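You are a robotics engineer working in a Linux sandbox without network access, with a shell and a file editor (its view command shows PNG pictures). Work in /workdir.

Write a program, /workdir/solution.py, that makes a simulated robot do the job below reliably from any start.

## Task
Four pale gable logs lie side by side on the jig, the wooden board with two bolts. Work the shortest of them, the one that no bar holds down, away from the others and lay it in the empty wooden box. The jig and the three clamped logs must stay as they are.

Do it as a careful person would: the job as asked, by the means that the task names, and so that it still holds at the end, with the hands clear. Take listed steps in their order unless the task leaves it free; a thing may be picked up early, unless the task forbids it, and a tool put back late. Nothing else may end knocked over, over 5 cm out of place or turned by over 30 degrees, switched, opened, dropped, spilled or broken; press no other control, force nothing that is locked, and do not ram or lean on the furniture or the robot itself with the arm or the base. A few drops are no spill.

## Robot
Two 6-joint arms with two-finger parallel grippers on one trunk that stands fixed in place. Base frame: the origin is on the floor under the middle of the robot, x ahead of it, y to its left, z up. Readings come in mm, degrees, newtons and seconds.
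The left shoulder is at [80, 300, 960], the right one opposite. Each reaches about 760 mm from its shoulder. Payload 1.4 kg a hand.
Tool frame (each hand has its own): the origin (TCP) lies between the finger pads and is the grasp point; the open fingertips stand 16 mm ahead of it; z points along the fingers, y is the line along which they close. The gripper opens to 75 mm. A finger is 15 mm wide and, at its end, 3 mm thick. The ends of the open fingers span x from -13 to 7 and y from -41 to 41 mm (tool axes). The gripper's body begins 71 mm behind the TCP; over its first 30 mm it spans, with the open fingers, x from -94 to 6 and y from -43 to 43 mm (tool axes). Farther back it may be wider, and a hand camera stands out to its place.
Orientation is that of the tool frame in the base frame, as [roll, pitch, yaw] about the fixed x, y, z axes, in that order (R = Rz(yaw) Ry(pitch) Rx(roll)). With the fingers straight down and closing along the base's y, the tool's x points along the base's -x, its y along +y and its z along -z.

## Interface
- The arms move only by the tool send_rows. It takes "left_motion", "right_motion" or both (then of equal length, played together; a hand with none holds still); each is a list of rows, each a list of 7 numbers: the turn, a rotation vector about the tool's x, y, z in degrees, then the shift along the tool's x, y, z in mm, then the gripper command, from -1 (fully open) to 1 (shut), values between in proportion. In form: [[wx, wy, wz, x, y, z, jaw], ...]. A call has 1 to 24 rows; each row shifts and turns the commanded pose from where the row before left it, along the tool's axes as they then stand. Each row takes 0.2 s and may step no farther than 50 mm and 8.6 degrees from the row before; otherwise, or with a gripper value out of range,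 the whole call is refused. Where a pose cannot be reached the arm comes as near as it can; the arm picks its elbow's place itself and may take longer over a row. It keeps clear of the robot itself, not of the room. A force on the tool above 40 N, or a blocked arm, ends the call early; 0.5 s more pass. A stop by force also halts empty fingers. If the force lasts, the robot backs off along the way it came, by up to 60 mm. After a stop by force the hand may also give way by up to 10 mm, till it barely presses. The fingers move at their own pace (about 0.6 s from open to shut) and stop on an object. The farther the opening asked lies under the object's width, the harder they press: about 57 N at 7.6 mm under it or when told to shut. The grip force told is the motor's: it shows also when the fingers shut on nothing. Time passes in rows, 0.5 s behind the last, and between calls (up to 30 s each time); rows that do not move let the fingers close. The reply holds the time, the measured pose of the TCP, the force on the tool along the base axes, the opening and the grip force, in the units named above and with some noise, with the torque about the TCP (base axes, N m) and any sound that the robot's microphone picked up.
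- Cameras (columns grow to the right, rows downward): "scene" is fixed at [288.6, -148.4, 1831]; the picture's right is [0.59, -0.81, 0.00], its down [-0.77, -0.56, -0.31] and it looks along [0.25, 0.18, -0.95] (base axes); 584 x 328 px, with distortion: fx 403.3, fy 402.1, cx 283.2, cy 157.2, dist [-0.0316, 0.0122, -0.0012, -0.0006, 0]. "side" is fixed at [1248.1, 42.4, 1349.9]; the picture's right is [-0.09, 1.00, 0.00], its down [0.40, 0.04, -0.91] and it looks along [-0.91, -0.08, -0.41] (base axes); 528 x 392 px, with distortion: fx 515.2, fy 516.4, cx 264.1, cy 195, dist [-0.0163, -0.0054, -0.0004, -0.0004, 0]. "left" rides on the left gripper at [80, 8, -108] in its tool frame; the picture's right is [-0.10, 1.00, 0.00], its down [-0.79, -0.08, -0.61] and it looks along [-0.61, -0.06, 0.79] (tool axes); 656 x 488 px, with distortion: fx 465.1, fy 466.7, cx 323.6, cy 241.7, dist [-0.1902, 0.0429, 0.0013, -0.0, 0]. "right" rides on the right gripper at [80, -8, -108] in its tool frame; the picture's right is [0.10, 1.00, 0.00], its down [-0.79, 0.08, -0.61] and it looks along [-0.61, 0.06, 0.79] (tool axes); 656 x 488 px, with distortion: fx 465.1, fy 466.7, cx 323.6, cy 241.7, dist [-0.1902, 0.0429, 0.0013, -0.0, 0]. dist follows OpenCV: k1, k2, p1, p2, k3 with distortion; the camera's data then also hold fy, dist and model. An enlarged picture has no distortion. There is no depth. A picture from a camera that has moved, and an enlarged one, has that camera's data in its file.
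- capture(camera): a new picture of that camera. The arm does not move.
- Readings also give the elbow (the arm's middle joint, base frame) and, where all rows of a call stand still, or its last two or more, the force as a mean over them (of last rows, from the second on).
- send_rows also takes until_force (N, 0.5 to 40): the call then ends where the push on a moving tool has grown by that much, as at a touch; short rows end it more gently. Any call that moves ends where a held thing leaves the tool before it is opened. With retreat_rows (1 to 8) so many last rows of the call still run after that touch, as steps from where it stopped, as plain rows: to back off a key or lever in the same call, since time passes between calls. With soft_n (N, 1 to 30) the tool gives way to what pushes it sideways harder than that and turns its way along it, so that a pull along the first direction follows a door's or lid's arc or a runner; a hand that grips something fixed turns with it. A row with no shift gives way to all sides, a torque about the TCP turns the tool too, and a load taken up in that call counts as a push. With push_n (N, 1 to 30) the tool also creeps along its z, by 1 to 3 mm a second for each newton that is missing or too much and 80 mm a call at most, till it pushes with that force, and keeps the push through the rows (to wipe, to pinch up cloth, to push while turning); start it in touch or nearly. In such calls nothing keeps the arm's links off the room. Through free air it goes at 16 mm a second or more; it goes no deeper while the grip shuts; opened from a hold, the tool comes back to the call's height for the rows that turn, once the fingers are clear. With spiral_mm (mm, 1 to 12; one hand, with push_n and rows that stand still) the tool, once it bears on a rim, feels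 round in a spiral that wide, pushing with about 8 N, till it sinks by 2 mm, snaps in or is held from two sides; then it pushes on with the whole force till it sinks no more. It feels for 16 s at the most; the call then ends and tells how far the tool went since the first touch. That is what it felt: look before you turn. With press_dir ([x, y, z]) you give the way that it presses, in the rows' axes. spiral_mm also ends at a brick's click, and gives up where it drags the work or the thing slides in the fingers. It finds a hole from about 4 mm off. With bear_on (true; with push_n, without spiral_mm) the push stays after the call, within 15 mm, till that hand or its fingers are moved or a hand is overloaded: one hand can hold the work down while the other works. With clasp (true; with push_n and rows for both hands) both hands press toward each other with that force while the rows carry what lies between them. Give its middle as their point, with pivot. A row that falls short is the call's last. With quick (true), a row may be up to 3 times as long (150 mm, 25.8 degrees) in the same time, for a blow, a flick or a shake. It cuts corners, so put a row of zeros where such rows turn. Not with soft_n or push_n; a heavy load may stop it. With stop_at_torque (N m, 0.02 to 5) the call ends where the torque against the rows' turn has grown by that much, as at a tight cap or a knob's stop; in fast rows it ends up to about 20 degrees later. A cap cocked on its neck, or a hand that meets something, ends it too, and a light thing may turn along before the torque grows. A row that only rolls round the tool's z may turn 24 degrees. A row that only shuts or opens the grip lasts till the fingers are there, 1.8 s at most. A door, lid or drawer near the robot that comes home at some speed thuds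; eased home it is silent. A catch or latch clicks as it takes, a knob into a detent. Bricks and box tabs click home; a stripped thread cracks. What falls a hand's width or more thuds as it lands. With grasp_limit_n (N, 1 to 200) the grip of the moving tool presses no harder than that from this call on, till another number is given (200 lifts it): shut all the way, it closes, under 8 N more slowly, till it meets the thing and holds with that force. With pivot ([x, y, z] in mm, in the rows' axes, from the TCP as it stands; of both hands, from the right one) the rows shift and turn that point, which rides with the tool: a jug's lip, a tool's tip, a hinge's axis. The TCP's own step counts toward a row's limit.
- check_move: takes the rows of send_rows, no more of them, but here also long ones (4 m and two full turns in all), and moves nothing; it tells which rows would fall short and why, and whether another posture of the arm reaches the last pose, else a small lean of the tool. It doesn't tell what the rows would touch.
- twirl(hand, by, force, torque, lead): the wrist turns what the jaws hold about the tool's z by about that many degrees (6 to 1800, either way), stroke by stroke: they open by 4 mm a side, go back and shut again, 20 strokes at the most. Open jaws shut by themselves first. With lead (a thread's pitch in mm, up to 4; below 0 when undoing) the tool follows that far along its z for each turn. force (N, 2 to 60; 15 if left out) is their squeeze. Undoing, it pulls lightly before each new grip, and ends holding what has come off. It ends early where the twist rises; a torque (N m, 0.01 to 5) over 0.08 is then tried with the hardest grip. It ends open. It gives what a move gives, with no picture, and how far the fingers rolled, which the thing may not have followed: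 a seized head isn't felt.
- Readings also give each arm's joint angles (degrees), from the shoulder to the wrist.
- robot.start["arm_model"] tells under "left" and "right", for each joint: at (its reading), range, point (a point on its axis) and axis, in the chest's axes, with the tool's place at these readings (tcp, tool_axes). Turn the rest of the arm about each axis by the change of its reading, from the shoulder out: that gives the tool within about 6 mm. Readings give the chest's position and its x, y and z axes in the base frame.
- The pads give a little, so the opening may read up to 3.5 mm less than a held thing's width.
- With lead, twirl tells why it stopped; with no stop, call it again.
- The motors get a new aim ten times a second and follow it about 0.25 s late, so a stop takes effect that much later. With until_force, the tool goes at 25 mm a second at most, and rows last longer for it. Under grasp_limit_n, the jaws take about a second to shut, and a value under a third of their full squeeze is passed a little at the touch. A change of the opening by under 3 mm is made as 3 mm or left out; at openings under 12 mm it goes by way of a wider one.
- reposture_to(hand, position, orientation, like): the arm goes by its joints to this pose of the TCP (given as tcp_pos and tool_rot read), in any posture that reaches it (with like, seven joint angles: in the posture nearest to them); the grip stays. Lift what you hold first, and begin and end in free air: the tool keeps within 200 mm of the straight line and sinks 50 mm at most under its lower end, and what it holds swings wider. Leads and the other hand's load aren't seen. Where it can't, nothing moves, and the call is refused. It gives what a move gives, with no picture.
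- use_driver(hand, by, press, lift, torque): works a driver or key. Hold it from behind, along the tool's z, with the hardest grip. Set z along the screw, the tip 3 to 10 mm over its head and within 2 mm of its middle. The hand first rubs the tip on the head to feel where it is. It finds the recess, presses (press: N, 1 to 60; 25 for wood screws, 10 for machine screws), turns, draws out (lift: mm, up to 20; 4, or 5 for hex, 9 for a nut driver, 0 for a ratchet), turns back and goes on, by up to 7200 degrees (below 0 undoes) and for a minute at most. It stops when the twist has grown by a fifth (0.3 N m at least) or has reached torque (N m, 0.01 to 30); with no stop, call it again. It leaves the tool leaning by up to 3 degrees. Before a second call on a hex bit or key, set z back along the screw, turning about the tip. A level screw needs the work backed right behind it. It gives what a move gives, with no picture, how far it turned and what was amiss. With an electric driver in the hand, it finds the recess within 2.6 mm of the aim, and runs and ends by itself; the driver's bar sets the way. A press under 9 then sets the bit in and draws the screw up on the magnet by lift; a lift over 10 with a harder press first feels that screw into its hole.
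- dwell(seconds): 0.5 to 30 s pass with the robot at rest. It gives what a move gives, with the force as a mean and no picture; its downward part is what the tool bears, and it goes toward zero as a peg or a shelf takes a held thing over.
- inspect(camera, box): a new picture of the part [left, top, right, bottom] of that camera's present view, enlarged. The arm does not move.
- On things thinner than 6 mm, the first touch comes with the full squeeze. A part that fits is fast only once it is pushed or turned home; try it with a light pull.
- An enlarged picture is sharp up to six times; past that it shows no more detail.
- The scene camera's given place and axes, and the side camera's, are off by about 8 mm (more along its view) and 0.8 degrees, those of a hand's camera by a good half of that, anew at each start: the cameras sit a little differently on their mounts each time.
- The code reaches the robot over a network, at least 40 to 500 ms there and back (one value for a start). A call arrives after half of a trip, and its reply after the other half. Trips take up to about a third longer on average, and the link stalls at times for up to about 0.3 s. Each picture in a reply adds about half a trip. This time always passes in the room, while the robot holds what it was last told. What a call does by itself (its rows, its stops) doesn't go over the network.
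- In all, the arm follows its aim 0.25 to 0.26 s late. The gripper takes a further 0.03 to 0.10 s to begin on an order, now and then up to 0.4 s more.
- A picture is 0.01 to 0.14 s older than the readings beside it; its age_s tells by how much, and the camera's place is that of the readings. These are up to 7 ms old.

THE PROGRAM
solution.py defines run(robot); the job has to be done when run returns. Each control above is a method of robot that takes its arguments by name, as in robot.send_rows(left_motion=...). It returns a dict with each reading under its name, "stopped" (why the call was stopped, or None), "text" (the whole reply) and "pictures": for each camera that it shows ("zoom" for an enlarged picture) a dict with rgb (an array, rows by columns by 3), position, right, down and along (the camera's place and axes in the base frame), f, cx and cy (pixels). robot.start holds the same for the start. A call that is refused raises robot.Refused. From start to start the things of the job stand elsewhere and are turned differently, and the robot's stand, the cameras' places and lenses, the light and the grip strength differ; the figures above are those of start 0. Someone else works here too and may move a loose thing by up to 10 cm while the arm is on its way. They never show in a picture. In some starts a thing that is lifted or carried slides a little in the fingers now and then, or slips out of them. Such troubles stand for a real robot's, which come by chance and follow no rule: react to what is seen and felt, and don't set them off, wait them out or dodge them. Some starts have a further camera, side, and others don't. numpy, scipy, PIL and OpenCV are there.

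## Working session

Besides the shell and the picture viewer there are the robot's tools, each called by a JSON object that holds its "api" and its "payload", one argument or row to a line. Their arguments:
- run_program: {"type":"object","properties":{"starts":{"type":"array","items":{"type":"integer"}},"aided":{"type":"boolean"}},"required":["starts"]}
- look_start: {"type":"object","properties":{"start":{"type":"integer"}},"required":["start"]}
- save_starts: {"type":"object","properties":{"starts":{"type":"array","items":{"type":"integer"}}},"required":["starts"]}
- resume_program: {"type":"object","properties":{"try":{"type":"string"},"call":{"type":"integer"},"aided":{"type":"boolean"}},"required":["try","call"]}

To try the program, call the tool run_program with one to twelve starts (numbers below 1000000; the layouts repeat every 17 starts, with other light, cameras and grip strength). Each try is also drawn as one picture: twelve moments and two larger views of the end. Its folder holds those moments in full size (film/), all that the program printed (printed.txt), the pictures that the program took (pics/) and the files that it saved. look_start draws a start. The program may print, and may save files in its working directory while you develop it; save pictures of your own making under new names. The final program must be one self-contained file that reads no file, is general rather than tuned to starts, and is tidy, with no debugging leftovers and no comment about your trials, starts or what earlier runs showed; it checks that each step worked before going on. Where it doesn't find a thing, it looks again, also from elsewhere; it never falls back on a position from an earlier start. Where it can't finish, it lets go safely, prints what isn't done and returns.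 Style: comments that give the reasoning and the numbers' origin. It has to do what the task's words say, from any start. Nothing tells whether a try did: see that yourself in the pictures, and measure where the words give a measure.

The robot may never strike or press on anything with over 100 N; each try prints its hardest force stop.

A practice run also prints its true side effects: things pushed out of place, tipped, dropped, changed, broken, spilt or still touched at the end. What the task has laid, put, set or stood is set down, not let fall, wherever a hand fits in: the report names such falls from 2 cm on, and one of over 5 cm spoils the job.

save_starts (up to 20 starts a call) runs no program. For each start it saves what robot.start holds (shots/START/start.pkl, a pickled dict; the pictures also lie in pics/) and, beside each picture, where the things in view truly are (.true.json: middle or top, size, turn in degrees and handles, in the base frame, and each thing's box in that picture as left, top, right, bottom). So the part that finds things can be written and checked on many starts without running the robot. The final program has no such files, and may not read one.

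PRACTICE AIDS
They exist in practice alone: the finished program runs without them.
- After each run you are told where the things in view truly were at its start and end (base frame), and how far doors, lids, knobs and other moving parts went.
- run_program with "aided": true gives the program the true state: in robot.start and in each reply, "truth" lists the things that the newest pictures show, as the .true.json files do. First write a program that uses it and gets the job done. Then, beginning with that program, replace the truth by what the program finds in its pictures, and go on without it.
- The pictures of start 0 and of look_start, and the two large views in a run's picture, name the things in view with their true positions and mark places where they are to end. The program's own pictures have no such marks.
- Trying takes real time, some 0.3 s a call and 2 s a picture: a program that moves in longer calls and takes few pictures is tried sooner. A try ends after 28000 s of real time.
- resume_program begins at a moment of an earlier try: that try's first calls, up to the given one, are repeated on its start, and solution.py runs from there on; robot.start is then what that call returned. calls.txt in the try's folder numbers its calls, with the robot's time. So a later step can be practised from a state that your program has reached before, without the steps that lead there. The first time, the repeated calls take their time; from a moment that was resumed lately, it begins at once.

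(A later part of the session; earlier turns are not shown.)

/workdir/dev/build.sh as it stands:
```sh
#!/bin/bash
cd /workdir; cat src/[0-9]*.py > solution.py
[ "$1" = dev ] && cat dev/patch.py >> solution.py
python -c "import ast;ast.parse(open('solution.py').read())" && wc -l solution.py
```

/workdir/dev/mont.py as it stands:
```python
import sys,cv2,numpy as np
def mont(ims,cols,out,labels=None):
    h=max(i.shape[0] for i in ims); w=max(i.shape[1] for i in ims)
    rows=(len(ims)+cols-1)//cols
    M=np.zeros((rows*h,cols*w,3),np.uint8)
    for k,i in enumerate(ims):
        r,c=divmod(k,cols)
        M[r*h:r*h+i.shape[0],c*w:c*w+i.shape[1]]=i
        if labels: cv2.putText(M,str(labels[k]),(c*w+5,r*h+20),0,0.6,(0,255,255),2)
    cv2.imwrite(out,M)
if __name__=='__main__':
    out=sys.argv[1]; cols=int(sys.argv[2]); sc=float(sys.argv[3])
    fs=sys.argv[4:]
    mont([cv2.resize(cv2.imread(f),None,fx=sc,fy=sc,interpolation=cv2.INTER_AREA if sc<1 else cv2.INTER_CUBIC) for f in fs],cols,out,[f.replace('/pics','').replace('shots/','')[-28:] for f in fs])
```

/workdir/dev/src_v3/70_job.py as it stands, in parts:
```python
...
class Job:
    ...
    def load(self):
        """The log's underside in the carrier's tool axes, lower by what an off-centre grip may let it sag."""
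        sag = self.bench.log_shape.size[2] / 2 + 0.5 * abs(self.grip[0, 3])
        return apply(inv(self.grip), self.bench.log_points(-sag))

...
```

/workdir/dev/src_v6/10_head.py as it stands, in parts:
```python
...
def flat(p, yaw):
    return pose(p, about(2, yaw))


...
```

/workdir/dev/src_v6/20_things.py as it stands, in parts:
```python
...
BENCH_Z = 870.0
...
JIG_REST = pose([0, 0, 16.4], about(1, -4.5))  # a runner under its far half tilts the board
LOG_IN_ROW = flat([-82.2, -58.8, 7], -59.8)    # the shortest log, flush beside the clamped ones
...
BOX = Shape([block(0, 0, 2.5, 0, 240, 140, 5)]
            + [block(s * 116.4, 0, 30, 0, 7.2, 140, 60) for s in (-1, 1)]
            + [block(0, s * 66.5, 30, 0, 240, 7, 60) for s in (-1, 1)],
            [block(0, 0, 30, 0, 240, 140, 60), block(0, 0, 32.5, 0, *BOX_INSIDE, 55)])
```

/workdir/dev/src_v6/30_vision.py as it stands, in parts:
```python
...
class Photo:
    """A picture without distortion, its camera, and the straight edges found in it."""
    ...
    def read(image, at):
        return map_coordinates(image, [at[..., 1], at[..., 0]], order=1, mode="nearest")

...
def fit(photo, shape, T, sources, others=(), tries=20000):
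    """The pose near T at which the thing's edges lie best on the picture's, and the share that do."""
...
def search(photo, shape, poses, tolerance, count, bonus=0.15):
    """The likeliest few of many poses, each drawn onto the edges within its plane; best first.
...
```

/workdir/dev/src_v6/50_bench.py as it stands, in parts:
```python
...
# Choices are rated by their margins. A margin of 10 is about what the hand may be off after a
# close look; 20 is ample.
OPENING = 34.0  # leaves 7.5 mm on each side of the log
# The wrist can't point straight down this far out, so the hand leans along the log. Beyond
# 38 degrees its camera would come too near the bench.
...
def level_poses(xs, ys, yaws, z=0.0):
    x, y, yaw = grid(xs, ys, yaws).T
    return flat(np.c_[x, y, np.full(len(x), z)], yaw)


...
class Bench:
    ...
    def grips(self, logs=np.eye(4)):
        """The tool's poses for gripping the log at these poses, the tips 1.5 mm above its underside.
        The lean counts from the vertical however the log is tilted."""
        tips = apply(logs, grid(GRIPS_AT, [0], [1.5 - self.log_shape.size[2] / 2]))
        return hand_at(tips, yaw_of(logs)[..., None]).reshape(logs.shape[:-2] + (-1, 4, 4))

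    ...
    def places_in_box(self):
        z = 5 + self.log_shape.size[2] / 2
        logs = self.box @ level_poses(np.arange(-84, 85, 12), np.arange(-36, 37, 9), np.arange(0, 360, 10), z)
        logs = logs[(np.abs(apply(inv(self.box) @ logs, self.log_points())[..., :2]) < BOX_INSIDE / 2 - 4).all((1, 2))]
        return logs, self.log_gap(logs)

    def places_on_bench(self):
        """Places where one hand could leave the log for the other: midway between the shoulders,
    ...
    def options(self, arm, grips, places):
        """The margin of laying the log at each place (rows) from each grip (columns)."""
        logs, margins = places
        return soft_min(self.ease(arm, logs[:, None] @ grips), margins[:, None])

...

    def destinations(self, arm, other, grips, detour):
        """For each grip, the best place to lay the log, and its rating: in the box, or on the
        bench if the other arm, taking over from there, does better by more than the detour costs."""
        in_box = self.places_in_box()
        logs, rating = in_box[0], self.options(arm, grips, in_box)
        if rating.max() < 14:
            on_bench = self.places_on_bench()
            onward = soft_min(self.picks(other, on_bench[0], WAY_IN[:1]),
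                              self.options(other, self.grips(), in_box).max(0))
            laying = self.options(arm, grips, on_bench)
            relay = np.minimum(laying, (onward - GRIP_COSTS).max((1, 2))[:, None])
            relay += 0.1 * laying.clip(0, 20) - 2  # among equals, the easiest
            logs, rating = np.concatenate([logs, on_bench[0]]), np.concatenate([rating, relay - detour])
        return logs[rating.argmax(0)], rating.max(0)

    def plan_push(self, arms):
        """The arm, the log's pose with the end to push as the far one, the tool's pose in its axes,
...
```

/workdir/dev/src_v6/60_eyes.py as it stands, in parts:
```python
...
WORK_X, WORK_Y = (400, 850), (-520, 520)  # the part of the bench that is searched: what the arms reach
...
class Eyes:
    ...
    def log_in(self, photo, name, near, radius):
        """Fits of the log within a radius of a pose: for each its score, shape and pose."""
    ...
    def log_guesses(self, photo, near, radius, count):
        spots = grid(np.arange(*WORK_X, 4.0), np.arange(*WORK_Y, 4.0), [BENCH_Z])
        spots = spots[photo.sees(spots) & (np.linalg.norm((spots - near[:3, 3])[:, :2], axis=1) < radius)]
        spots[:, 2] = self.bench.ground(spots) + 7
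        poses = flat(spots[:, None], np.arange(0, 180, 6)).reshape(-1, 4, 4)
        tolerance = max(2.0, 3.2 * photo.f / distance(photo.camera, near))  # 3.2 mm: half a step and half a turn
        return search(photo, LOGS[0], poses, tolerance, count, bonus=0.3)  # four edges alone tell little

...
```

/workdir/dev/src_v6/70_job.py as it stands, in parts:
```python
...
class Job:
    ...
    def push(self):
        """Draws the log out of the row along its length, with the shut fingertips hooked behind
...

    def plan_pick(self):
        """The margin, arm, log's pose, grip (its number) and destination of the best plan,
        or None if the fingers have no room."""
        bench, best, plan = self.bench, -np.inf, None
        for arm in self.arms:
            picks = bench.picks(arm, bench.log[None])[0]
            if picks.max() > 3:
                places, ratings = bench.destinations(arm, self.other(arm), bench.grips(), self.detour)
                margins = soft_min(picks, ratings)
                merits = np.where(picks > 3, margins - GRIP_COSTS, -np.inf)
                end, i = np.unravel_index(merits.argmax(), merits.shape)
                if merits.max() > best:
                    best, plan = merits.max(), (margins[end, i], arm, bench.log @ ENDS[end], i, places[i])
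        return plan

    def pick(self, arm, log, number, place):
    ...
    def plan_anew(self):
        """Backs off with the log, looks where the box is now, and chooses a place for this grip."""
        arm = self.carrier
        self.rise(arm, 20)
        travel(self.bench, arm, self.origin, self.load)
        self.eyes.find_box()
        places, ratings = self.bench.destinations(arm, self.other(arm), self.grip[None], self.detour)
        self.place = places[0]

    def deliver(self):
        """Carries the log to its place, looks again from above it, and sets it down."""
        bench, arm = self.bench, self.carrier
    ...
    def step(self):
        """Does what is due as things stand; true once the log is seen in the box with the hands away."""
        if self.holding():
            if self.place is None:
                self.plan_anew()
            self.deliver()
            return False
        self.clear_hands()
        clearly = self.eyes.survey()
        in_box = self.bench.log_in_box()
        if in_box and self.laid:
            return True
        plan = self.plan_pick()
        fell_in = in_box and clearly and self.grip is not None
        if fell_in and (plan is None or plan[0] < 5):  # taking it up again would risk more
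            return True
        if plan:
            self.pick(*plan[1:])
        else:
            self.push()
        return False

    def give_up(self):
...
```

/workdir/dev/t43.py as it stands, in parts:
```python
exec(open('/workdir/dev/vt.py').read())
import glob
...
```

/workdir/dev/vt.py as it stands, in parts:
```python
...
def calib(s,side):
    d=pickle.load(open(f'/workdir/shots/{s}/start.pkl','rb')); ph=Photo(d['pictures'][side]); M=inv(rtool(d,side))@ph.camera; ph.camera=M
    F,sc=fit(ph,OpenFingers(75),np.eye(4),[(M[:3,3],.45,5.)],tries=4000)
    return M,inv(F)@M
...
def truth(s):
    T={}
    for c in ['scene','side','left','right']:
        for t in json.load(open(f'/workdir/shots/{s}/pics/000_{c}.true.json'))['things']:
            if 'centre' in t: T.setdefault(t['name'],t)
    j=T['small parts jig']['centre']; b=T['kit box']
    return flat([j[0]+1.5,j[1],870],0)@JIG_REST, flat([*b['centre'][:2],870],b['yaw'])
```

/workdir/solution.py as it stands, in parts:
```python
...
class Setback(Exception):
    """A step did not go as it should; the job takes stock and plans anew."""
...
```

```bash
cd /workdir; dev/build.sh; cat > dev/t44.py <<'EOF'
exec(open('/workdir/dev/vt.py').read())
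import traceback
d=pickle.load(open('/workdir/shots/3/start.pkl','rb'))
class R:
    start=d
    class Refused(Exception): pass
job=Job(R); b=job.bench; b.jig,b.box=truth(3); b.log=b.jig@LOG_IN_ROW
b.overview=job.eyes.fixed['scene']; b.front=flat([480,0,870],0)
def attempt(name,f):
    try: r=f(); print(name,'ok',str(r)[:100].replace('\n',' '))
    except Setback as e: print(name,'setback',e)
    except Exception: print(name,'CRASH'); traceback.print_exc(limit=-2)
far=flat([5000,5000,877],0)
ph=job.eyes.fixed['scene']
job.eyes.expected=b.log
attempt('no spots',lambda: job.eyes.log_guesses(ph,far,30,4))
attempt('log_in out of view',lambda: [f[0] for f in job.eyes.log_in(ph,'scene',flat([400,900,877],0),30)])
blank=dict(d['pictures']['scene']); blank['rgb']=np.full_like(blank['rgb'],128)
attempt('blank photo',lambda: Photo(blank))
pb=Photo(blank)
attempt('blank log_in',lambda: [f[0] for f in job.eyes.log_in(pb,'scene',b.log,70)])
poses=level_poses(np.arange(*WORK_X,40),np.arange(*WORK_Y,40),np.arange(0,360,30),BENCH_Z)
attempt('blank search',lambda: len(search(pb,BOX,poses,4,6)))
attempt('blank fit',lambda: fit(pb,BOX,b.box,[(b.box[:3,3],1,5)],[],800)[1])
b.front=flat([900,0,870],0)
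attempt('no bench places',lambda: b.places_on_bench()[0].shape)
b.box=flat([900,-600,870],0)
attempt('destinations',lambda: b.destinations(job.arms[0],job.arms[1],b.grips(),3)[1])
b.log=flat([560,100,877],20); b.jig=flat([700,400,870],0)@JIG_REST
attempt('plan_pick',lambda: job.plan_pick()[:2])
b.log=flat([1000,0,877],20)
attempt('plan_pick far',lambda: job.plan_pick())
attempt('plan_push far',lambda: b.plan_push(job.arms))
EOF
python dev/t44.py
```

```text
1299 solution.py
no spots ok []
log_in out of view ok [np.float64(0.0), np.float64(0.0)]
blank photo ok <__main__.Photo object at 0x7f9d9946f4d0>
blank log_in ok [np.float64(0.0), np.float64(0.0), np.float64(0.0), np.float64(0.0), np.float64(0.0), np.float64(0.0
blank search ok 6
blank fit ok 0.0
no bench places ok (0, 4, 4)
destinations CRASH
plan_pick CRASH
plan_pick far ok None
plan_push far setback no hand can get at the logTraceback (most recent call last):
  File "/workdir/src/50_bench.py", line 149, in picks
    tools = self.grips(logs[:, None] @ ENDS)
  File "/workdir/src/50_bench.py", line 110, in grips
    return hand_at(tips, yaw_of(logs)[..., None]).reshape(logs.shape[:-2] + (-1, 4, 4))
           ~~~~~~~~~~~~~~~~~~~~~~~~~~~~~~~~~~~~~~~~~~~~~~^^^^^^^^^^^^^^^^^^^^^^^^^^^^^^
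ValueError: cannot reshape array of size 0 into shape (0,2,newaxis,4,4)
Traceback (most recent call last):
  File "/workdir/src/50_bench.py", line 149, in picks
    tools = self.grips(logs[:, None] @ ENDS)
  File "/workdir/src/50_bench.py", line 110, in grips
    return hand_at(tips, yaw_of(logs)[..., None]).reshape(logs.shape[:-2] + (-1, 4, 4))
           ~~~~~~~~~~~~~~~~~~~~~~~~~~~~~~~~~~~~~~~~~~~~~~^^^^^^^^^^^^^^^^^^^^^^^^^^^^^^
ValueError: cannot reshape array of size 0 into shape (0,2,newaxis,4,4)
```

```bash
cd /workdir; python - <<'EOF'
p='src/50_bench.py'; s=open(p).read()
old="""        in_box = self.places_in_box()
        logs, rating = in_box[0], self.options(arm, grips, in_box)
        if rating.max() < 14:
            on_bench = self.places_on_bench()
"""
new="""        in_box, on_bench = self.places_in_box(), self.places_on_bench()
        logs, rating = in_box[0], self.options(arm, grips, in_box)
        if rating.max() < 14 and len(on_bench[0]):
"""
assert old in s
open(p,'w').write(s.replace(old,new))
EOF
python dev/t44.py 2>&1 | tail -5; dev/build.sh; awk 'length>120{print FILENAME": "FNR": "length}' solution.py; grep -n -i -E "truth|aided|open\(|imwrite|debug|trial|start [0-9]|earlier run|pickle|TODO" solution.py; python -m pyflakes solution.py 2>&1 | head; grep -n "print(" solution.py; python - <<'EOF'
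import ast,re
src=open('/workdir/solution.py').read(); t=ast.parse(src)
names=[n.name for n in ast.walk(t) if isinstance(n,(ast.FunctionDef,ast.ClassDef))]+[x.id for n in t.body if isinstance(n,ast.Assign) for x in ast.walk(n.targets[0]) if isinstance(x,ast.Name)]
print('unused:',[n for n in set(names) if len(re.findall(r'\b'+n+r'\b',src))<2])
EOF
sed -n 84,94p solution.py; grep -n -B3 "^# -----" solution.py | head -60
```

```text
no bench places ok (0, 4, 4)
destinations ok [-60. -60. -60. -60. -60. -60. -60. -60. -60. -60. -60. -60. -60. -60. -60. -60. -60. -60. -60. -60.
plan_pick ok (np.float64(-60.00000000215437), <__main__.Arm object at 0x7fb4961ebb60>)
plan_pick far ok None
plan_push far setback no hand can get at the log
1298 solution.py
python3.13: No module named pyflakes
1285:                print("The shortest log lies in the box.")
1288:            print("Setback:", setback)
1297:            print("Setback:", setback)
1298:    print("Not done: the shortest log was not seen lying in the box.")
unused: []
    return about(2, heading) @ about(1, 180 - np.asarray(lean))


def grid(*axes):
    return np.stack([a.ravel() for a in np.meshgrid(*axes, indexing="ij")], -1)


# --------------------------------------------------------------------------- the things
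CORNERS = grid([-1, 1], [-1, 1], [-1, 1])
EDGES = np.array([(a, b) for a, b in itertools.combinations(CORNERS, 2) if np.sum(a != b) == 1])

22-RNG = np.random.default_rng(0)
23-
24-
25:# --------------------------------------------------------------------------- poses
--
88-    return np.stack([a.ravel() for a in np.meshgrid(*axes, indexing="ij")], -1)
89-
90-
91:# --------------------------------------------------------------------------- the things
--
196-            + [block(s * 116.4, 0, 30, 0, 7.2, 140, 60) for s in (-1, 1)]
197-            + [block(0, s * 66.5, 30, 0, 240, 7, 60) for s in (-1, 1)],
198-            [block(0, 0, 30, 0, 240, 140, 60), block(0, 0, 32.5, 0, *BOX_INSIDE, 55)])
199:# --------------------------------------------------------------------------- seeing
--
429-    return distance(A, B) < 8 and A[:3, 0] @ B[:3, 0] > 0.99
430-
431-
432:# --------------------------------------------------------------------------- the hand's shape
--
480-    return np.concatenate([*both_fingers(np.array(finger), width), middle, body, camera, stalk])
481-
482-
483:# --------------------------------------------------------------------------- an arm
--
649-        return photo
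650-
651-
652:# --------------------------------------------------------------------------- planning
--
832-        raise Setback("no hand can get at the log")
833-
834-
835:# --------------------------------------------------------------------------- finding the things
--
1048-    return outline * np.clip(3 * photo.contrast(shape, poses, 0.8 * on_jig), 0, 1)
1049-
1050-
1051:# --------------------------------------------------------------------------- the job
```

```bash
cd /workdir; printf '\n\n' >> src/20_things.py; grep -h "^PLAN (" runs/0[23][0-9]_*/log.txt runs/04*/log.txt | sed 's/PLAN (//' | cut -d, -f1 | sort -n | head -20 | tr '\n' ' '; echo; grep -h -A4 "^plan_anew" runs/0[23][0-9]_*/log.txt runs/04*/log.txt -A14 | grep dest | awk '{print $3}' | sort -n | tr '\n' ' '; grep -l "^PLAN (-" runs/0[23][0-9]_*/log.txt runs/04*/log.txt
```

```text
-1.3 -0.1 1.0 1.7 2.7 2.8 2.9 2.9 3.0 3.3 3.3 3.4 3.6 3.6 3.7 4.2 5.0 5.2 5.3 5.3 
runs/035_start133/log.txt
```

```bash
cd /workdir; python - <<'EOF'
p='src/50_bench.py'; s=open(p).read()
old="""# close look; 20 is ample.
"""
new="""# close look; 20 is ample.
HOPELESS = -10.0  # with less, the hand would strike something or fall short whichever way it is off
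"""
assert old in s
open(p,'w').write(s.replace(old,new))
p='src/70_job.py'; s=open(p).read()
old="""        if plan:
            self.pick(*plan[1:])
        else:
            self.push()
        return False
"""
new="""        if plan is None:
            self.push()
        elif plan[0] > HOPELESS:
            self.pick(*plan[1:])
        else:
            raise Setback("no hand can bring the log to the box")
        return False
"""
assert old in s
s=s.replace(old,new)
old="""self.grip[None], self.detour)
        self.place = places[0]
"""
new="""self.grip[None], self.detour)
        if ratings[0] < HOPELESS:
            raise Setback("no hand can bring the log to the box")
        self.place = places[0]
"""
assert old in s
s=s.replace(old,new)
open(p,'w').write(s)
EOF
dev/build.sh; awk 'length>120{print FILENAME": "FNR": "length}' solution.py; python dev/t44.py 2>&1 | grep -c CRASH; md5sum solution.py
```

```text
1305 solution.py
0
3517dfaf0434b84653d0f1fda7846672  solution.py
```

{"api": "run_program", "payload": {
  "starts": [3000,3001,3002,3003,3004,3005,3006,3007,3008,3009,3010,3011]
}}

```text
start 3000: the program ran to its end; ended at 180 s after 109 calls; force stops 0; side effects: none; picture: runs/041_start3000/film.png
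truly, at the start (base frame, mm): shortest gable log middle [586.0, 171.0, 887.0], turned -60.0 degrees; kit box top [602.0, -129.0, 875.0], turned -41.0 degrees; short gable log middle [602.0, 181.0, 888.0], turned -60.0 degrees; long gable log middle [619.0, 191.0, 890.0], turned -60.0 degrees; longest gable log middle [636.0, 201.0, 891.0], turned -60.0 degrees; kit box middle [602.0, -129.0, 900.0], turned -41.0 degrees; long hold-down bar middle [659.0, 197.0, 906.0], turned -33.0 degrees; small parts jig middle [667.0, 230.0, 905.0], turned -90.0 degrees; left wing nut middle [661.0, 195.0, 921.0], turned -90.0 degrees; heel block middle [717.0, 161.0, 897.0], turned -120.0 degrees; heel block middle [665.0, 71.0, 893.0], turned -60.0 degrees; sanding block middle [800.0, -370.0, 885.0], turned -82.0 degrees; pine offcut middle [791.0, -190.0, 877.0], turned -133.0 degrees; pine offcut middle [800.0, -145.0, 877.0], turned -9.0 degrees; pine offcut middle [794.0, -100.0, 877.0], turned -125.0 degrees
truly, at the end (base frame, mm): shortest gable log middle [595.0, -108.0, 882.0], turned -31.0 degrees; kit box top [602.0, -129.0, 875.0], turned -41.0 degrees; short gable log middle [602.0, 181.0, 888.0], turned -60.0 degrees; long gable log middle [619.0, 191.0, 890.0], turned -60.0 degrees; kit box middle [602.0, -129.0, 900.0], turned -41.0 degrees; longest gable log middle [636.0, 201.0, 891.0], turned -60.0 degrees; long hold-down bar middle [659.0, 197.0, 906.0], turned -33.0 degrees; left wing nut middle [661.0, 195.0, 921.0], turned -90.0 degrees; small parts jig middle [667.0, 230.0, 905.0], turned -90.0 degrees
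The shortest log lies in the box.

start 3001: the program ran to its end; ended at 271 s after 124 calls; force stops 0; side effects: none; picture: runs/041_start3001/film.png
truly, at the start (base frame, mm): shortest gable log middle [536.0, 121.0, 887.0], turned -60.0 degrees; kit box top [522.0, -278.0, 875.0], turned -100.0 degrees; kit box middle [522.0, -278.0, 900.0], turned -100.0 degrees; short gable log middle [552.0, 131.0, 888.0], turned -60.0 degrees; long gable log middle [569.0, 141.0, 890.0], turned -60.0 degrees; longest gable log middle [586.0, 151.0, 891.0], turned -60.0 degrees; small parts jig middle [617.0, 180.0, 905.0], turned -90.0 degrees; long hold-down bar middle [609.0, 147.0, 906.0], turned -33.0 degrees; left wing nut middle [611.0, 145.0, 921.0], turned -90.0 degrees; heel block middle [667.0, 111.0, 897.0], turned -120.0 degrees; eraser middle [735.0, 340.0, 876.0], turned -102.0 degrees; heel block middle [615.0, 21.0, 893.0], turned -60.0 degrees; pine offcut middle [741.0, -240.0, 877.0], turned -133.0 degrees
truly, at the end (base frame, mm): shortest gable log middle [528.0, -304.0, 882.0], turned 70.0 degrees; kit box top [522.0, -278.0, 875.0], turned -100.0 degrees; kit box middle [522.0, -278.0, 900.0], turned -100.0 degrees; short gable log middle [553.0, 131.0, 888.0], turned -60.0 degrees; long gable log middle [569.0, 141.0, 890.0], turned -60.0 degrees; longest gable log middle [586.0, 151.0, 891.0], turned -60.0 degrees; small parts jig middle [617.0, 180.0, 905.0], turned -90.0 degrees; long hold-down bar middle [609.0, 147.0, 906.0], turned -33.0 degrees; left wing nut middle [611.0, 145.0, 921.0], turned -90.0 degrees; eraser middle [735.0, 340.0, 876.0], turned -102.0 degrees; heel block middle [667.0, 111.0,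 897.0], turned -120.0 degrees
Setback: the log is not where it was seen
The shortest log lies in the box.

start 3002: the program ran to its end; ended at 200 s after 109 calls; force stops 0; side effects: none; picture: runs/041_start3002/film.png
truly, at the start (base frame, mm): shortest gable log middle [586.0, 171.0, 887.0], turned -60.0 degrees; kit box top [641.0, -127.0, 875.0], turned 77.0 degrees; short gable log middle [602.0, 181.0, 888.0], turned -60.0 degrees; long gable log middle [619.0, 191.0, 890.0], turned -60.0 degrees; longest gable log middle [636.0, 201.0, 891.0], turned -60.0 degrees; small parts jig middle [667.0, 230.0, 905.0], turned -90.0 degrees; long hold-down bar middle [659.0, 197.0, 906.0], turned -33.0 degrees; left wing nut middle [661.0, 195.0, 921.0], turned -90.0 degrees; kit box middle [641.0, -127.0, 900.0], turned 77.0 degrees; heel block middle [717.0, 161.0, 897.0], turned -120.0 degrees; heel block middle [665.0, 71.0, 893.0], turned -60.0 degrees; eraser middle [785.0, 390.0, 876.0], turned -102.0 degrees; sanding block middle [800.0, -370.0, 885.0], turned -82.0 degrees; pine offcut middle [791.0, -190.0, 877.0], turned -133.0 degrees; pine offcut middle [800.0, -145.0, 877.0], turned -9.0 degrees; pine offcut middle [794.0, -100.0, 877.0], turned -125.0 degrees
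truly, at the end (base frame, mm): shortest gable log middle [640.0, -175.0, 882.0], turned -13.0 degrees; kit box top [641.0, -127.0, 875.0], turned 77.0 degrees; short gable log middle [603.0, 181.0, 888.0], turned -60.0 degrees; long gable log middle [619.0, 191.0, 890.0], turned -60.0 degrees; longest gable log middle [636.0, 201.0, 891.0], turned -60.0 degrees; long hold-down bar middle [659.0, 198.0, 906.0], turned -33.0 degrees; left wing nut middle [661.0, 195.0, 921.0], turned -90.0 degrees; small parts jig middle [667.0, 230.0, 905.0], turned -90.0 degrees
The shortest log lies in the box.

start 3003: the program ran to its end; ended at 130 s after 75 calls; force stops 0; side effects: none; picture: runs/041_start3003/film.png
truly, at the start (base frame, mm): shortest gable log middle [536.0, 221.0, 887.0], turned -60.0 degrees; kit box top [545.0, -73.0, 875.0], turned 178.0 degrees; short gable log middle [552.0, 231.0, 888.0], turned -60.0 degrees; long gable log middle [569.0, 241.0, 890.0], turned -60.0 degrees; longest gable log middle [586.0, 251.0, 891.0], turned -60.0 degrees; long hold-down bar middle [609.0, 247.0, 906.0], turned -33.0 degrees; left wing nut middle [611.0, 245.0, 921.0], turned -90.0 degrees; small parts jig middle [617.0, 280.0, 905.0], turned -90.0 degrees; kit box middle [545.0, -73.0, 900.0], turned 178.0 degrees; heel block middle [615.0, 121.0, 893.0], turned -60.0 degrees; heel block middle [667.0, 211.0, 897.0], turned -120.0 degrees; sanding block middle [750.0, -320.0, 885.0], turned -82.0 degrees; eraser middle [735.0, 440.0, 876.0], turned -102.0 degrees; pine offcut middle [741.0, -140.0, 877.0], turned -133.0 degrees; pine offcut middle [750.0, -95.0, 877.0], turned -9.0 degrees; safety glasses middle [761.0,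 -565.0, 892.0], turned -170.0 degrees
truly, at the end (base frame, mm): shortest gable log middle [514.0, -80.0, 882.0], turned -12.0 degrees; kit box top [545.0, -73.0, 875.0], turned 178.0 degrees; short gable log middle [552.0, 231.0, 888.0], turned -60.0 degrees; long gable log middle [569.0, 241.0, 890.0], turned -60.0 degrees; longest gable log middle [586.0, 251.0, 891.0], turned -60.0 degrees; left wing nut middle [611.0, 245.0, 921.0], turned -90.0 degrees; long hold-down bar middle [609.0, 247.0, 906.0], turned -33.0 degrees; small parts jig middle [617.0, 280.0, 905.0], turned -90.0 degrees; kit box middle [545.0, -73.0, 900.0], turned 178.0 degrees; heel block middle [667.0, 211.0, 897.0], turned -120.0 degrees; heel block middle [615.0, 121.0, 893.0], turned -60.0 degrees
The shortest log lies in the box.

start 3004: the program ran to its end; ended at 195 s after 125 calls; force stops 0; side effects: none; picture: runs/041_start3004/film.png
truly, at the start (base frame, mm): shortest gable log middle [536.0, 171.0, 887.0], turned -60.0 degrees; kit box top [547.0, -150.0, 875.0], turned -92.0 degrees; short gable log middle [552.0, 181.0, 888.0], turned -60.0 degrees; long gable log middle [569.0, 191.0, 890.0], turned -60.0 degrees; longest gable log middle [586.0, 201.0, 891.0], turned -60.0 degrees; small parts jig middle [617.0, 230.0, 905.0], turned -90.0 degrees; long hold-down bar middle [609.0, 197.0, 906.0], turned -33.0 degrees; left wing nut middle [611.0, 195.0, 921.0], turned -90.0 degrees; kit box middle [547.0, -150.0, 900.0], turned -92.0 degrees; heel block middle [667.0, 161.0, 897.0], turned -120.0 degrees; heel block middle [615.0, 71.0, 893.0], turned -60.0 degrees; eraser middle [735.0, 390.0, 876.0], turned -102.0 degrees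; sanding block middle [750.0, -370.0, 885.0], turned -82.0 degrees
truly, at the end (base frame, mm): shortest gable log middle [564.0, -2.0, 877.0], turned 0.0 degrees; kit box top [547.0, -150.0, 875.0], turned -92.0 degrees; short gable log middle [552.0, 181.0, 888.0], turned -60.0 degrees; long gable log middle [569.0, 191.0, 890.0], turned -60.0 degrees; longest gable log middle [586.0, 201.0, 891.0], turned -60.0 degrees; kit box middle [547.0, -150.0, 900.0], turned -92.0 degrees; left wing nut middle [611.0, 196.0, 921.0], turned -90.0 degrees; long hold-down bar middle [609.0, 198.0, 906.0], turned -33.0 degrees; small parts jig middle [617.0, 230.0, 905.0], turned -90.0 degrees; heel block middle [667.0, 161.0, 897.0], turned -120.0 degrees; heel block middle [614.0, 71.0, 893.0], turned -60.0 degrees
Setback: the log is not where it was seen
Setback: no hand can get at the log
Setback: no hand can get at the log
Setback: no hand can get at the log
Setback: no hand can get at the log
The shortest log lies in the box.

start 3005: the program ran to its end; ended at 144 s after 72 calls; force stops 0; side effects: none; picture: runs/041_start3005/film.png
truly, at the start (base frame, mm): shortest gable log middle [536.0, 171.0, 887.0], turned -60.0 degrees; kit box top [546.0, -120.0, 875.0], turned 106.0 degrees; short gable log middle [552.0, 181.0, 888.0], turned -60.0 degrees; long gable log middle [569.0, 191.0, 890.0], turned -60.0 degrees; longest gable log middle [586.0, 201.0, 891.0], turned -60.0 degrees; kit box middle [546.0, -120.0, 900.0], turned 106.0 degrees; small parts jig middle [617.0, 230.0, 905.0], turned -90.0 degrees; long hold-down bar middle [609.0, 197.0, 906.0], turned -33.0 degrees; left wing nut middle [611.0, 195.0, 921.0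], turned -90.0 degrees; heel block middle [667.0, 161.0, 897.0], turned -120.0 degrees; heel block middle [615.0, 71.0, 893.0], turned -60.0 degrees; eraser middle [735.0, 390.0, 876.0], turned -102.0 degrees; sanding block middle [750.0, -370.0, 885.0], turned -82.0 degrees; pine offcut middle [741.0, -190.0, 877.0], turned -133.0 degrees; pine offcut middle [750.0, -145.0, 877.0], turned -9.0 degrees; pine offcut middle [744.0, -100.0, 877.0], turned -125.0 degrees
truly, at the end (base frame, mm): shortest gable log middle [546.0, -87.0, 882.0], turned -54.0 degrees; kit box top [546.0, -120.0, 875.0], turned 107.0 degrees; short gable log middle [552.0, 181.0, 888.0], turned -60.0 degrees; long gable log middle [569.0, 191.0, 890.0], turned -60.0 degrees; longest gable log middle [586.0, 201.0, 891.0], turned -60.0 degrees; long hold-down bar middle [609.0, 198.0, 906.0], turned -33.0 degrees; left wing nut middle [611.0, 195.0, 921.0], turned -90.0 degrees; small parts jig middle [617.0, 230.0, 905.0], turned -90.0 degrees; kit box middle [546.0, -120.0, 900.0], turned 107.0 degrees; heel block middle [667.0, 161.0, 897.0], turned -120.0 degrees; heel block middle [614.0, 71.0, 893.0], turned -60.0 degrees; eraser middle [735.0, 390.0, 876.0], turned -102.0 degrees
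truly, parts that move: left cupboard door turns from 0 (shut) to 110 (open) degrees: 0 at the start, 0 to 0 on the way, 0 at the end
The shortest log lies in the box.

start 3006: the program ran to its end; ended at 378 s after 207 calls; force stops 0; side effects: none; picture: runs/041_start3006/film.png
truly, at the start (base frame, mm): shortest gable log middle [586.0, 171.0, 887.0], turned -60.0 degrees; kit box top [675.0, -161.0, 875.0], turned 98.0 degrees; short gable log middle [602.0, 181.0, 888.0], turned -60.0 degrees; long gable log middle [619.0, 191.0, 890.0], turned -60.0 degrees; longest gable log middle [636.0, 201.0, 891.0], turned -60.0 degrees; long hold-down bar middle [659.0, 197.0, 906.0], turned -33.0 degrees; small parts jig middle [667.0, 230.0, 905.0], turned -90.0 degrees; left wing nut middle [661.0, 195.0, 921.0], turned -90.0 degrees; kit box middle [675.0, -161.0, 900.0], turned 98.0 degrees; heel block middle [717.0, 161.0, 897.0], turned -120.0 degrees; heel block middle [665.0, 71.0, 893.0], turned -60.0 degrees; sanding block middle [800.0, -370.0, 885.0], turned -82.0 degrees; pine offcut middle [791.0, -190.0, 877.0], turned -133.0 degrees; pine offcut middle [800.0, -145.0, 877.0], turned -9.0 degrees
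truly, at the end (base frame, mm): shortest gable log middle [703.0, -200.0, 909.0], turned 9.0 degrees; kit box top [683.0, -162.0, 875.0], turned 99.0 degrees; short gable log middle [603.0, 181.0, 888.0], turned -60.0 degrees; long gable log middle [619.0, 191.0, 890.0], turned -60.0 degrees; longest gable log middle [636.0, 201.0, 891.0], turned -60.0 degrees; long hold-down bar middle [659.0, 197.0, 906.0], turned -33.0 degrees; left wing nut middle [661.0, 195.0, 921.0], turned -90.0 degrees; small parts jig middle [667.0, 230.0, 905.0], turned -90.0 degrees; kit box middle [683.0, -162.0, 900.0], turned 99.0 degrees
Setback: the log is not where it was seen
Setback: the box is not where it was seen
Setback: no hand can get at the log
Setback: no hand can get at the log
Setback: no hand can get at the log
Setback: no hand can get at the log
Setback: no hand can get at the log
Not done: the shortest log was not seen lying in the box.

start 3007: the program ran to its end; ended at 189 s after 104 calls; force stops 0; side effects: none; picture: runs/041_start3007/film.png
truly, at the start (base frame, mm): shortest gable log middle [586.0, 121.0, 887.0], turned -60.0 degrees; kit box top [585.0, -218.0, 875.0], turned -95.0 degrees; kit box middle [585.0, -218.0, 900.0], turned -95.0 degrees; short gable log middle [602.0, 131.0, 888.0], turned -60.0 degrees; long gable log middle [619.0, 141.0, 890.0], turned -60.0 degrees; longest gable log middle [636.0, 151.0, 891.0], turned -60.0 degrees; small parts jig middle [667.0, 180.0, 905.0], turned -90.0 degrees; long hold-down bar middle [659.0, 147.0, 906.0], turned -33.0 degrees; left wing nut middle [661.0, 145.0, 921.0], turned -90.0 degrees; heel block middle [717.0, 111.0, 897.0], turned -120.0 degrees;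 heel block middle [665.0, 21.0, 893.0], turned -60.0 degrees; eraser middle [785.0, 340.0, 876.0], turned -102.0 degrees; pine offcut middle [791.0, -240.0, 877.0], turned -133.0 degrees; pine offcut middle [800.0, -195.0, 877.0], turned -9.0 degrees; sanding block middle [800.0, -420.0, 885.0], turned -82.0 degrees; pine offcut middle [794.0, -150.0, 877.0], turned -125.0 degrees
truly, at the end (base frame, mm): shortest gable log middle [592.0, -242.0, 882.0], turned 75.0 degrees; kit box top [585.0, -218.0, 875.0], turned -95.0 degrees; kit box middle [585.0, -218.0, 900.0], turned -95.0 degrees; short gable log middle [602.0, 131.0, 888.0], turned -60.0 degrees; long gable log middle [619.0, 141.0, 890.0], turned -60.0 degrees; longest gable log middle [636.0, 151.0, 891.0], turned -60.0 degrees; long hold-down bar middle [659.0, 147.0, 906.0], turned -33.0 degrees; small parts jig middle [667.0, 180.0, 905.0], turned -90.0 degrees; left wing nut middle [661.0, 145.0, 921.0], turned -90.0 degrees
The shortest log lies in the box.

start 3008: the program ran to its end; ended at 173 s after 105 calls; force stops 0; side effects: none; picture: runs/041_start3008/film.png
truly, at the start (base frame, mm): shortest gable log middle [536.0, 171.0, 887.0], turned -60.0 degrees; kit box top [541.0, -108.0, 875.0], turned -119.0 degrees; short gable log middle [552.0, 181.0, 888.0], turned -60.0 degrees; long gable log middle [569.0, 191.0, 890.0], turned -60.0 degrees; longest gable log middle [586.0, 201.0, 891.0], turned -60.0 degrees; small parts jig middle [617.0, 230.0, 905.0], turned -90.0 degrees; long hold-down bar middle [609.0, 197.0, 906.0], turned -33.0 degrees; kit box middle [541.0, -108.0, 900.0], turned -119.0 degrees; left wing nut middle [611.0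, 195.0, 921.0], turned -90.0 degrees; heel block middle [667.0, 161.0, 897.0], turned -120.0 degrees; heel block middle [615.0, 71.0, 893.0], turned -60.0 degrees; eraser middle [735.0, 390.0, 876.0], turned -102.0 degrees; sanding block middle [750.0, -370.0, 885.0], turned -82.0 degrees; pine offcut middle [741.0, -190.0, 877.0], turned -133.0 degrees; pine offcut middle [750.0, -145.0, 877.0], turned -9.0 degrees; pine offcut middle [744.0, -100.0, 877.0], turned -125.0 degrees
truly, at the end (base frame, mm): shortest gable log middle [545.0, -126.0, 882.0], turned 51.0 degrees; kit box top [541.0, -108.0, 875.0], turned -119.0 degrees; short gable log middle [552.0, 181.0, 888.0], turned -60.0 degrees; long gable log middle [569.0, 191.0, 890.0], turned -60.0 degrees; kit box middle [541.0, -108.0, 900.0], turned -119.0 degrees; longest gable log middle [586.0, 201.0, 891.0], turned -60.0 degrees; long hold-down bar middle [609.0, 197.0, 906.0], turned -33.0 degrees; left wing nut middle [611.0, 195.0, 921.0], turned -90.0 degrees; small parts jig middle [617.0, 230.0, 905.0], turned -90.0 degrees; heel block middle [667.0, 161.0, 897.0], turned -120.0 degrees; eraser middle [735.0, 390.0, 876.0], turned -102.0 degrees; sanding block middle [750.0, -370.0, 885.0], turned -82.0 degrees; heel block middle [615.0, 71.0, 893.0], turned -60.0 degrees
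truly, parts that move: left cupboard door turns from 0 (shut) to 110 (open) degrees: 0 at the start, 0 to 0 on the way, 0 at the end
The shortest log lies in the box.

start 3009: the program ran to its end; ended at 192 s after 109 calls; force stops 0; side effects: none; picture: runs/041_start3009/film.png
truly, at the start (base frame, mm): shortest gable log middle [586.0, 171.0, 887.0], turned -60.0 degrees; kit box top [563.0, -148.0, 875.0], turned 116.0 degrees; kit box middle [563.0, -148.0, 900.0], turned 116.0 degrees; short gable log middle [602.0, 181.0, 888.0], turned -60.0 degrees; long gable log middle [619.0, 191.0, 890.0], turned -60.0 degrees; longest gable log middle [636.0, 201.0, 891.0], turned -60.0 degrees; long hold-down bar middle [659.0, 197.0, 906.0], turned -33.0 degrees; small parts jig middle [667.0, 230.0, 905.0], turned -90.0 degrees; left wing nut middle [661.0, 195.0, 921.0], turned -90.0 degrees; heel block middle [717.0, 161.0, 897.0], turned -120.0 degrees; heel block middle [665.0, 71.0, 893.0], turned -60.0 degrees; sanding block middle [800.0, -370.0, 885.0], turned -82.0 degrees; pine offcut middle [791.0, -190.0, 877.0], turned -133.0 degrees; pine offcut middle [800.0, -145.0, 877.0], turned -9.0 degrees; pine offcut middle [794.0, -100.0, 877.0], turned -125.0 degrees
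truly, at the end (base frame, mm): shortest gable log middle [566.0, -127.0, 882.0], turned -54.0 degrees; kit box top [563.0, -148.0, 875.0], turned 116.0 degrees; kit box middle [563.0, -148.0, 900.0], turned 116.0 degrees; short gable log middle [602.0, 181.0, 888.0], turned -60.0 degrees; long gable log middle [619.0, 191.0, 890.0], turned -60.0 degrees; longest gable log middle [636.0, 201.0, 891.0], turned -60.0 degrees; long hold-down bar middle [659.0, 197.0, 906.0], turned -33.0 degrees; left wing nut middle [661.0, 195.0, 921.0], turned -90.0 degrees; small parts jig middle [667.0, 230.0, 905.0], turned -90.0 degrees
The shortest log lies in the box.

start 3010: the program ran to its end; ended at 183 s after 105 calls; force stops 0; side effects: none; picture: runs/041_start3010/film.png
truly, at the start (base frame, mm): shortest gable log middle [536.0, 221.0, 887.0], turned -60.0 degrees; kit box top [501.0, -151.0, 875.0], turned 84.0 degrees; short gable log middle [552.0, 231.0, 888.0], turned -60.0 degrees; long gable log middle [569.0, 241.0, 890.0], turned -60.0 degrees; longest gable log middle [586.0, 251.0, 891.0], turned -60.0 degrees; long hold-down bar middle [609.0, 247.0, 906.0], turned -33.0 degrees; left wing nut middle [611.0, 245.0, 921.0], turned -90.0 degrees; small parts jig middle [617.0, 280.0, 905.0], turned -90.0 degrees; kit box middle [501.0, -151.0, 900.0], turned 84.0 degrees; heel block middle [615.0, 121.0, 893.0], turned -60.0 degrees; heel block middle [667.0, 211.0, 897.0], turned -120.0 degrees; eraser middle [735.0, 440.0, 876.0], turned -102.0 degrees; sanding block middle [750.0, -320.0, 885.0], turned -82.0 degrees
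truly, at the end (base frame, mm): shortest gable log middle [499.0, -172.0, 882.0], turned 84.0 degrees; kit box top [501.0, -151.0, 875.0], turned 84.0 degrees; short gable log middle [552.0, 231.0, 888.0], turned -60.0 degrees; kit box middle [501.0, -151.0, 900.0], turned 84.0 degrees; long gable log middle [569.0, 241.0, 890.0], turned -60.0 degrees; longest gable log middle [586.0, 251.0, 891.0], turned -60.0 degrees; left wing nut middle [611.0, 245.0, 921.0], turned -90.0 degrees; long hold-down bar middle [609.0, 247.0, 906.0], turned -33.0 degrees; small parts jig middle [617.0, 280.0, 905.0], turned -90.0 degrees; heel block middle [615.0, 121.0, 893.0], turned -60.0 degrees; heel block middle [667.0, 211.0, 897.0], turned -120.0 degrees
The shortest log lies in the box.

start 3011: the program ran to its end; ended at 215 s after 106 calls; force stops 0; side effects: none; picture: runs/041_start3011/film.png
truly, at the start (base frame, mm): shortest gable log middle [536.0, 121.0, 887.0], turned -60.0 degrees; kit box top [567.0, -278.0, 875.0], turned 10.0 degrees; short gable log middle [552.0, 131.0, 888.0], turned -60.0 degrees; long gable log middle [569.0, 141.0, 890.0], turned -60.0 degrees; longest gable log middle [586.0, 151.0, 891.0], turned -60.0 degrees; small parts jig middle [617.0, 180.0, 905.0], turned -90.0 degrees; kit box middle [567.0, -278.0, 900.0], turned 10.0 degrees; long hold-down bar middle [609.0, 147.0, 906.0], turned -33.0 degrees; left wing nut middle [611.0, 145.0, 921.0], turned -90.0 degrees; heel block middle [667.0, 111.0, 897.0], turned -120.0 degrees; eraser middle [735.0, 340.0, 876.0], turned -102.0 degrees; heel block middle [615.0, 21.0, 893.0], turned -60.0 degrees; pine offcut middle [741.0, -240.0, 877.0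], turned -133.0 degrees
truly, at the end (base frame, mm): shortest gable log middle [561.0, -282.0, 882.0], turned 10.0 degrees; kit box top [567.0, -278.0, 875.0], turned 10.0 degrees; kit box middle [567.0, -278.0, 900.0], turned 10.0 degrees; short gable log middle [553.0, 131.0, 888.0], turned -60.0 degrees; long gable log middle [569.0, 141.0, 890.0], turned -60.0 degrees; longest gable log middle [586.0, 151.0, 891.0], turned -60.0 degrees; left wing nut middle [611.0, 145.0, 921.0], turned -90.0 degrees; long hold-down bar middle [609.0, 147.0, 906.0], turned -33.0 degrees; small parts jig middle [617.0, 180.0, 905.0], turned -90.0 degrees; sanding block middle [750.0, -420.0, 885.0], turned -82.0 degrees; eraser middle [735.0, 340.0, 876.0], turned -102.0 degrees
The shortest log lies in the box.
```

```bash
cd /workdir; md5sum solution.py; cp solution.py dev/solution_v7.py; cp -r src dev/src_v7; cat runs/041_start3004/calls.txt | cut -c1-150 | head -140
```

```text
3517dfaf0434b84653d0f1fda7846672  solution.py
1 2.4 s send_rows
2 4.8 s send_rows
3 5.0 s capture
4 7.4 s send_rows
5 9.4 s send_rows
6 9.6 s capture
7 10.4 s capture
8 12.3 s inspect
9 12.9 s capture
10 14.9 s inspect
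11 15.5 s capture
12 15.9 s inspect
13 16.5 s inspect
14 18.6 s send_rows
15 20.5 s send_rows
16 24.8 s send_rows
17 26.5 s dwell
18 26.6 s capture
19 29.4 s send_rows
20 31.0 s dwell
21 31.2 s capture
22 33.3 s send_rows
23 35.0 s dwell
24 35.2 s capture
25 37.6 s send_rows
26 38.6 s send_rows
27 43.8 s send_rows
28 45.5 s send_rows
29 50.0 s send_rows
30 50.9 s send_rows
31 52.4 s send_rows
32 52.5 s inspect
33 53.1 s inspect
34 53.7 s inspect
35 60.5 s send_rows
36 61.8 s send_rows
37 65.9 s send_rows
38 67.5 s dwell
39 67.7 s capture
40 70.0 s send_rows
41 71.7 s dwell
42 71.8 s capture
43 73.9 s send_rows
44 75.6 s dwell
45 75.8 s capture
46 78.2 s send_rows
47 79.2 s send_rows
48 80.1 s send_rows
49 81.4 s send_rows
50 82.9 s send_rows
51 86.3 s send_rows
52 88.0 s dwell
53 88.2 s capture
54 90.0 s send_rows
55 90.8 s send_rows
56 91.9 s send_rows
57 95.4 s send_rows
58 96.7 s send_rows
59 97.9 s send_rows
60 99.8 s send_rows
61 104.5 s send_rows
62 105.4 s send_rows
63 106.7 s send_rows
64 106.8 s inspect
65 107.4 s inspect
66 107.9 s inspect
67 115.8 s send_rows
68 117.1 s send_rows
69 122.1 s send_rows
70 123.7 s dwell
71 123.9 s capture
72 129.7 s send_rows
73 130.6 s send_rows
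74 131.8 s send_rows
75 132.0 s inspect
76 132.6 s inspect
77 133.1 s inspect
78 134.3 s inspect
79 134.8 s inspect
80 135.4 s inspect
81 136.6 s inspect
82 137.1 s inspect
83 137.6 s inspect
84 138.7 s capture
85 139.2 s inspect
86 144.0 s inspect
87 145.1 s inspect
88 146.2 s inspect
89 147.4 s inspect
90 148.4 s capture
91 148.9 s inspect
92 152.8 s inspect
93 153.8 s inspect
94 154.9 s inspect
95 155.9 s inspect
96 157.0 s inspect
97 157.5 s inspect
98 158.1 s inspect
99 159.2 s capture
100 159.7 s inspect
101 164.3 s inspect
102 165.3 s inspect
103 166.3 s inspect
104 167.4 s inspect
105 168.4 s capture
106 168.9 s inspect
107 172.6 s inspect
108 173.7 s inspect
109 174.8 s inspect
110 175.9 s inspect
111 177.0 s inspect
112 177.5 s inspect
113 178.0 s inspect
114 179.2 s capture
115 179.6 s inspect
116 184.0 s inspect
117 185.0 s inspect
118 186.0 s inspect
119 187.0 s inspect
120 188.0 s capture
121 188.5 s inspect
122 192.2 s inspect
123 193.2 s inspect
124 194.2 s inspect
125 195.3 s inspect
```

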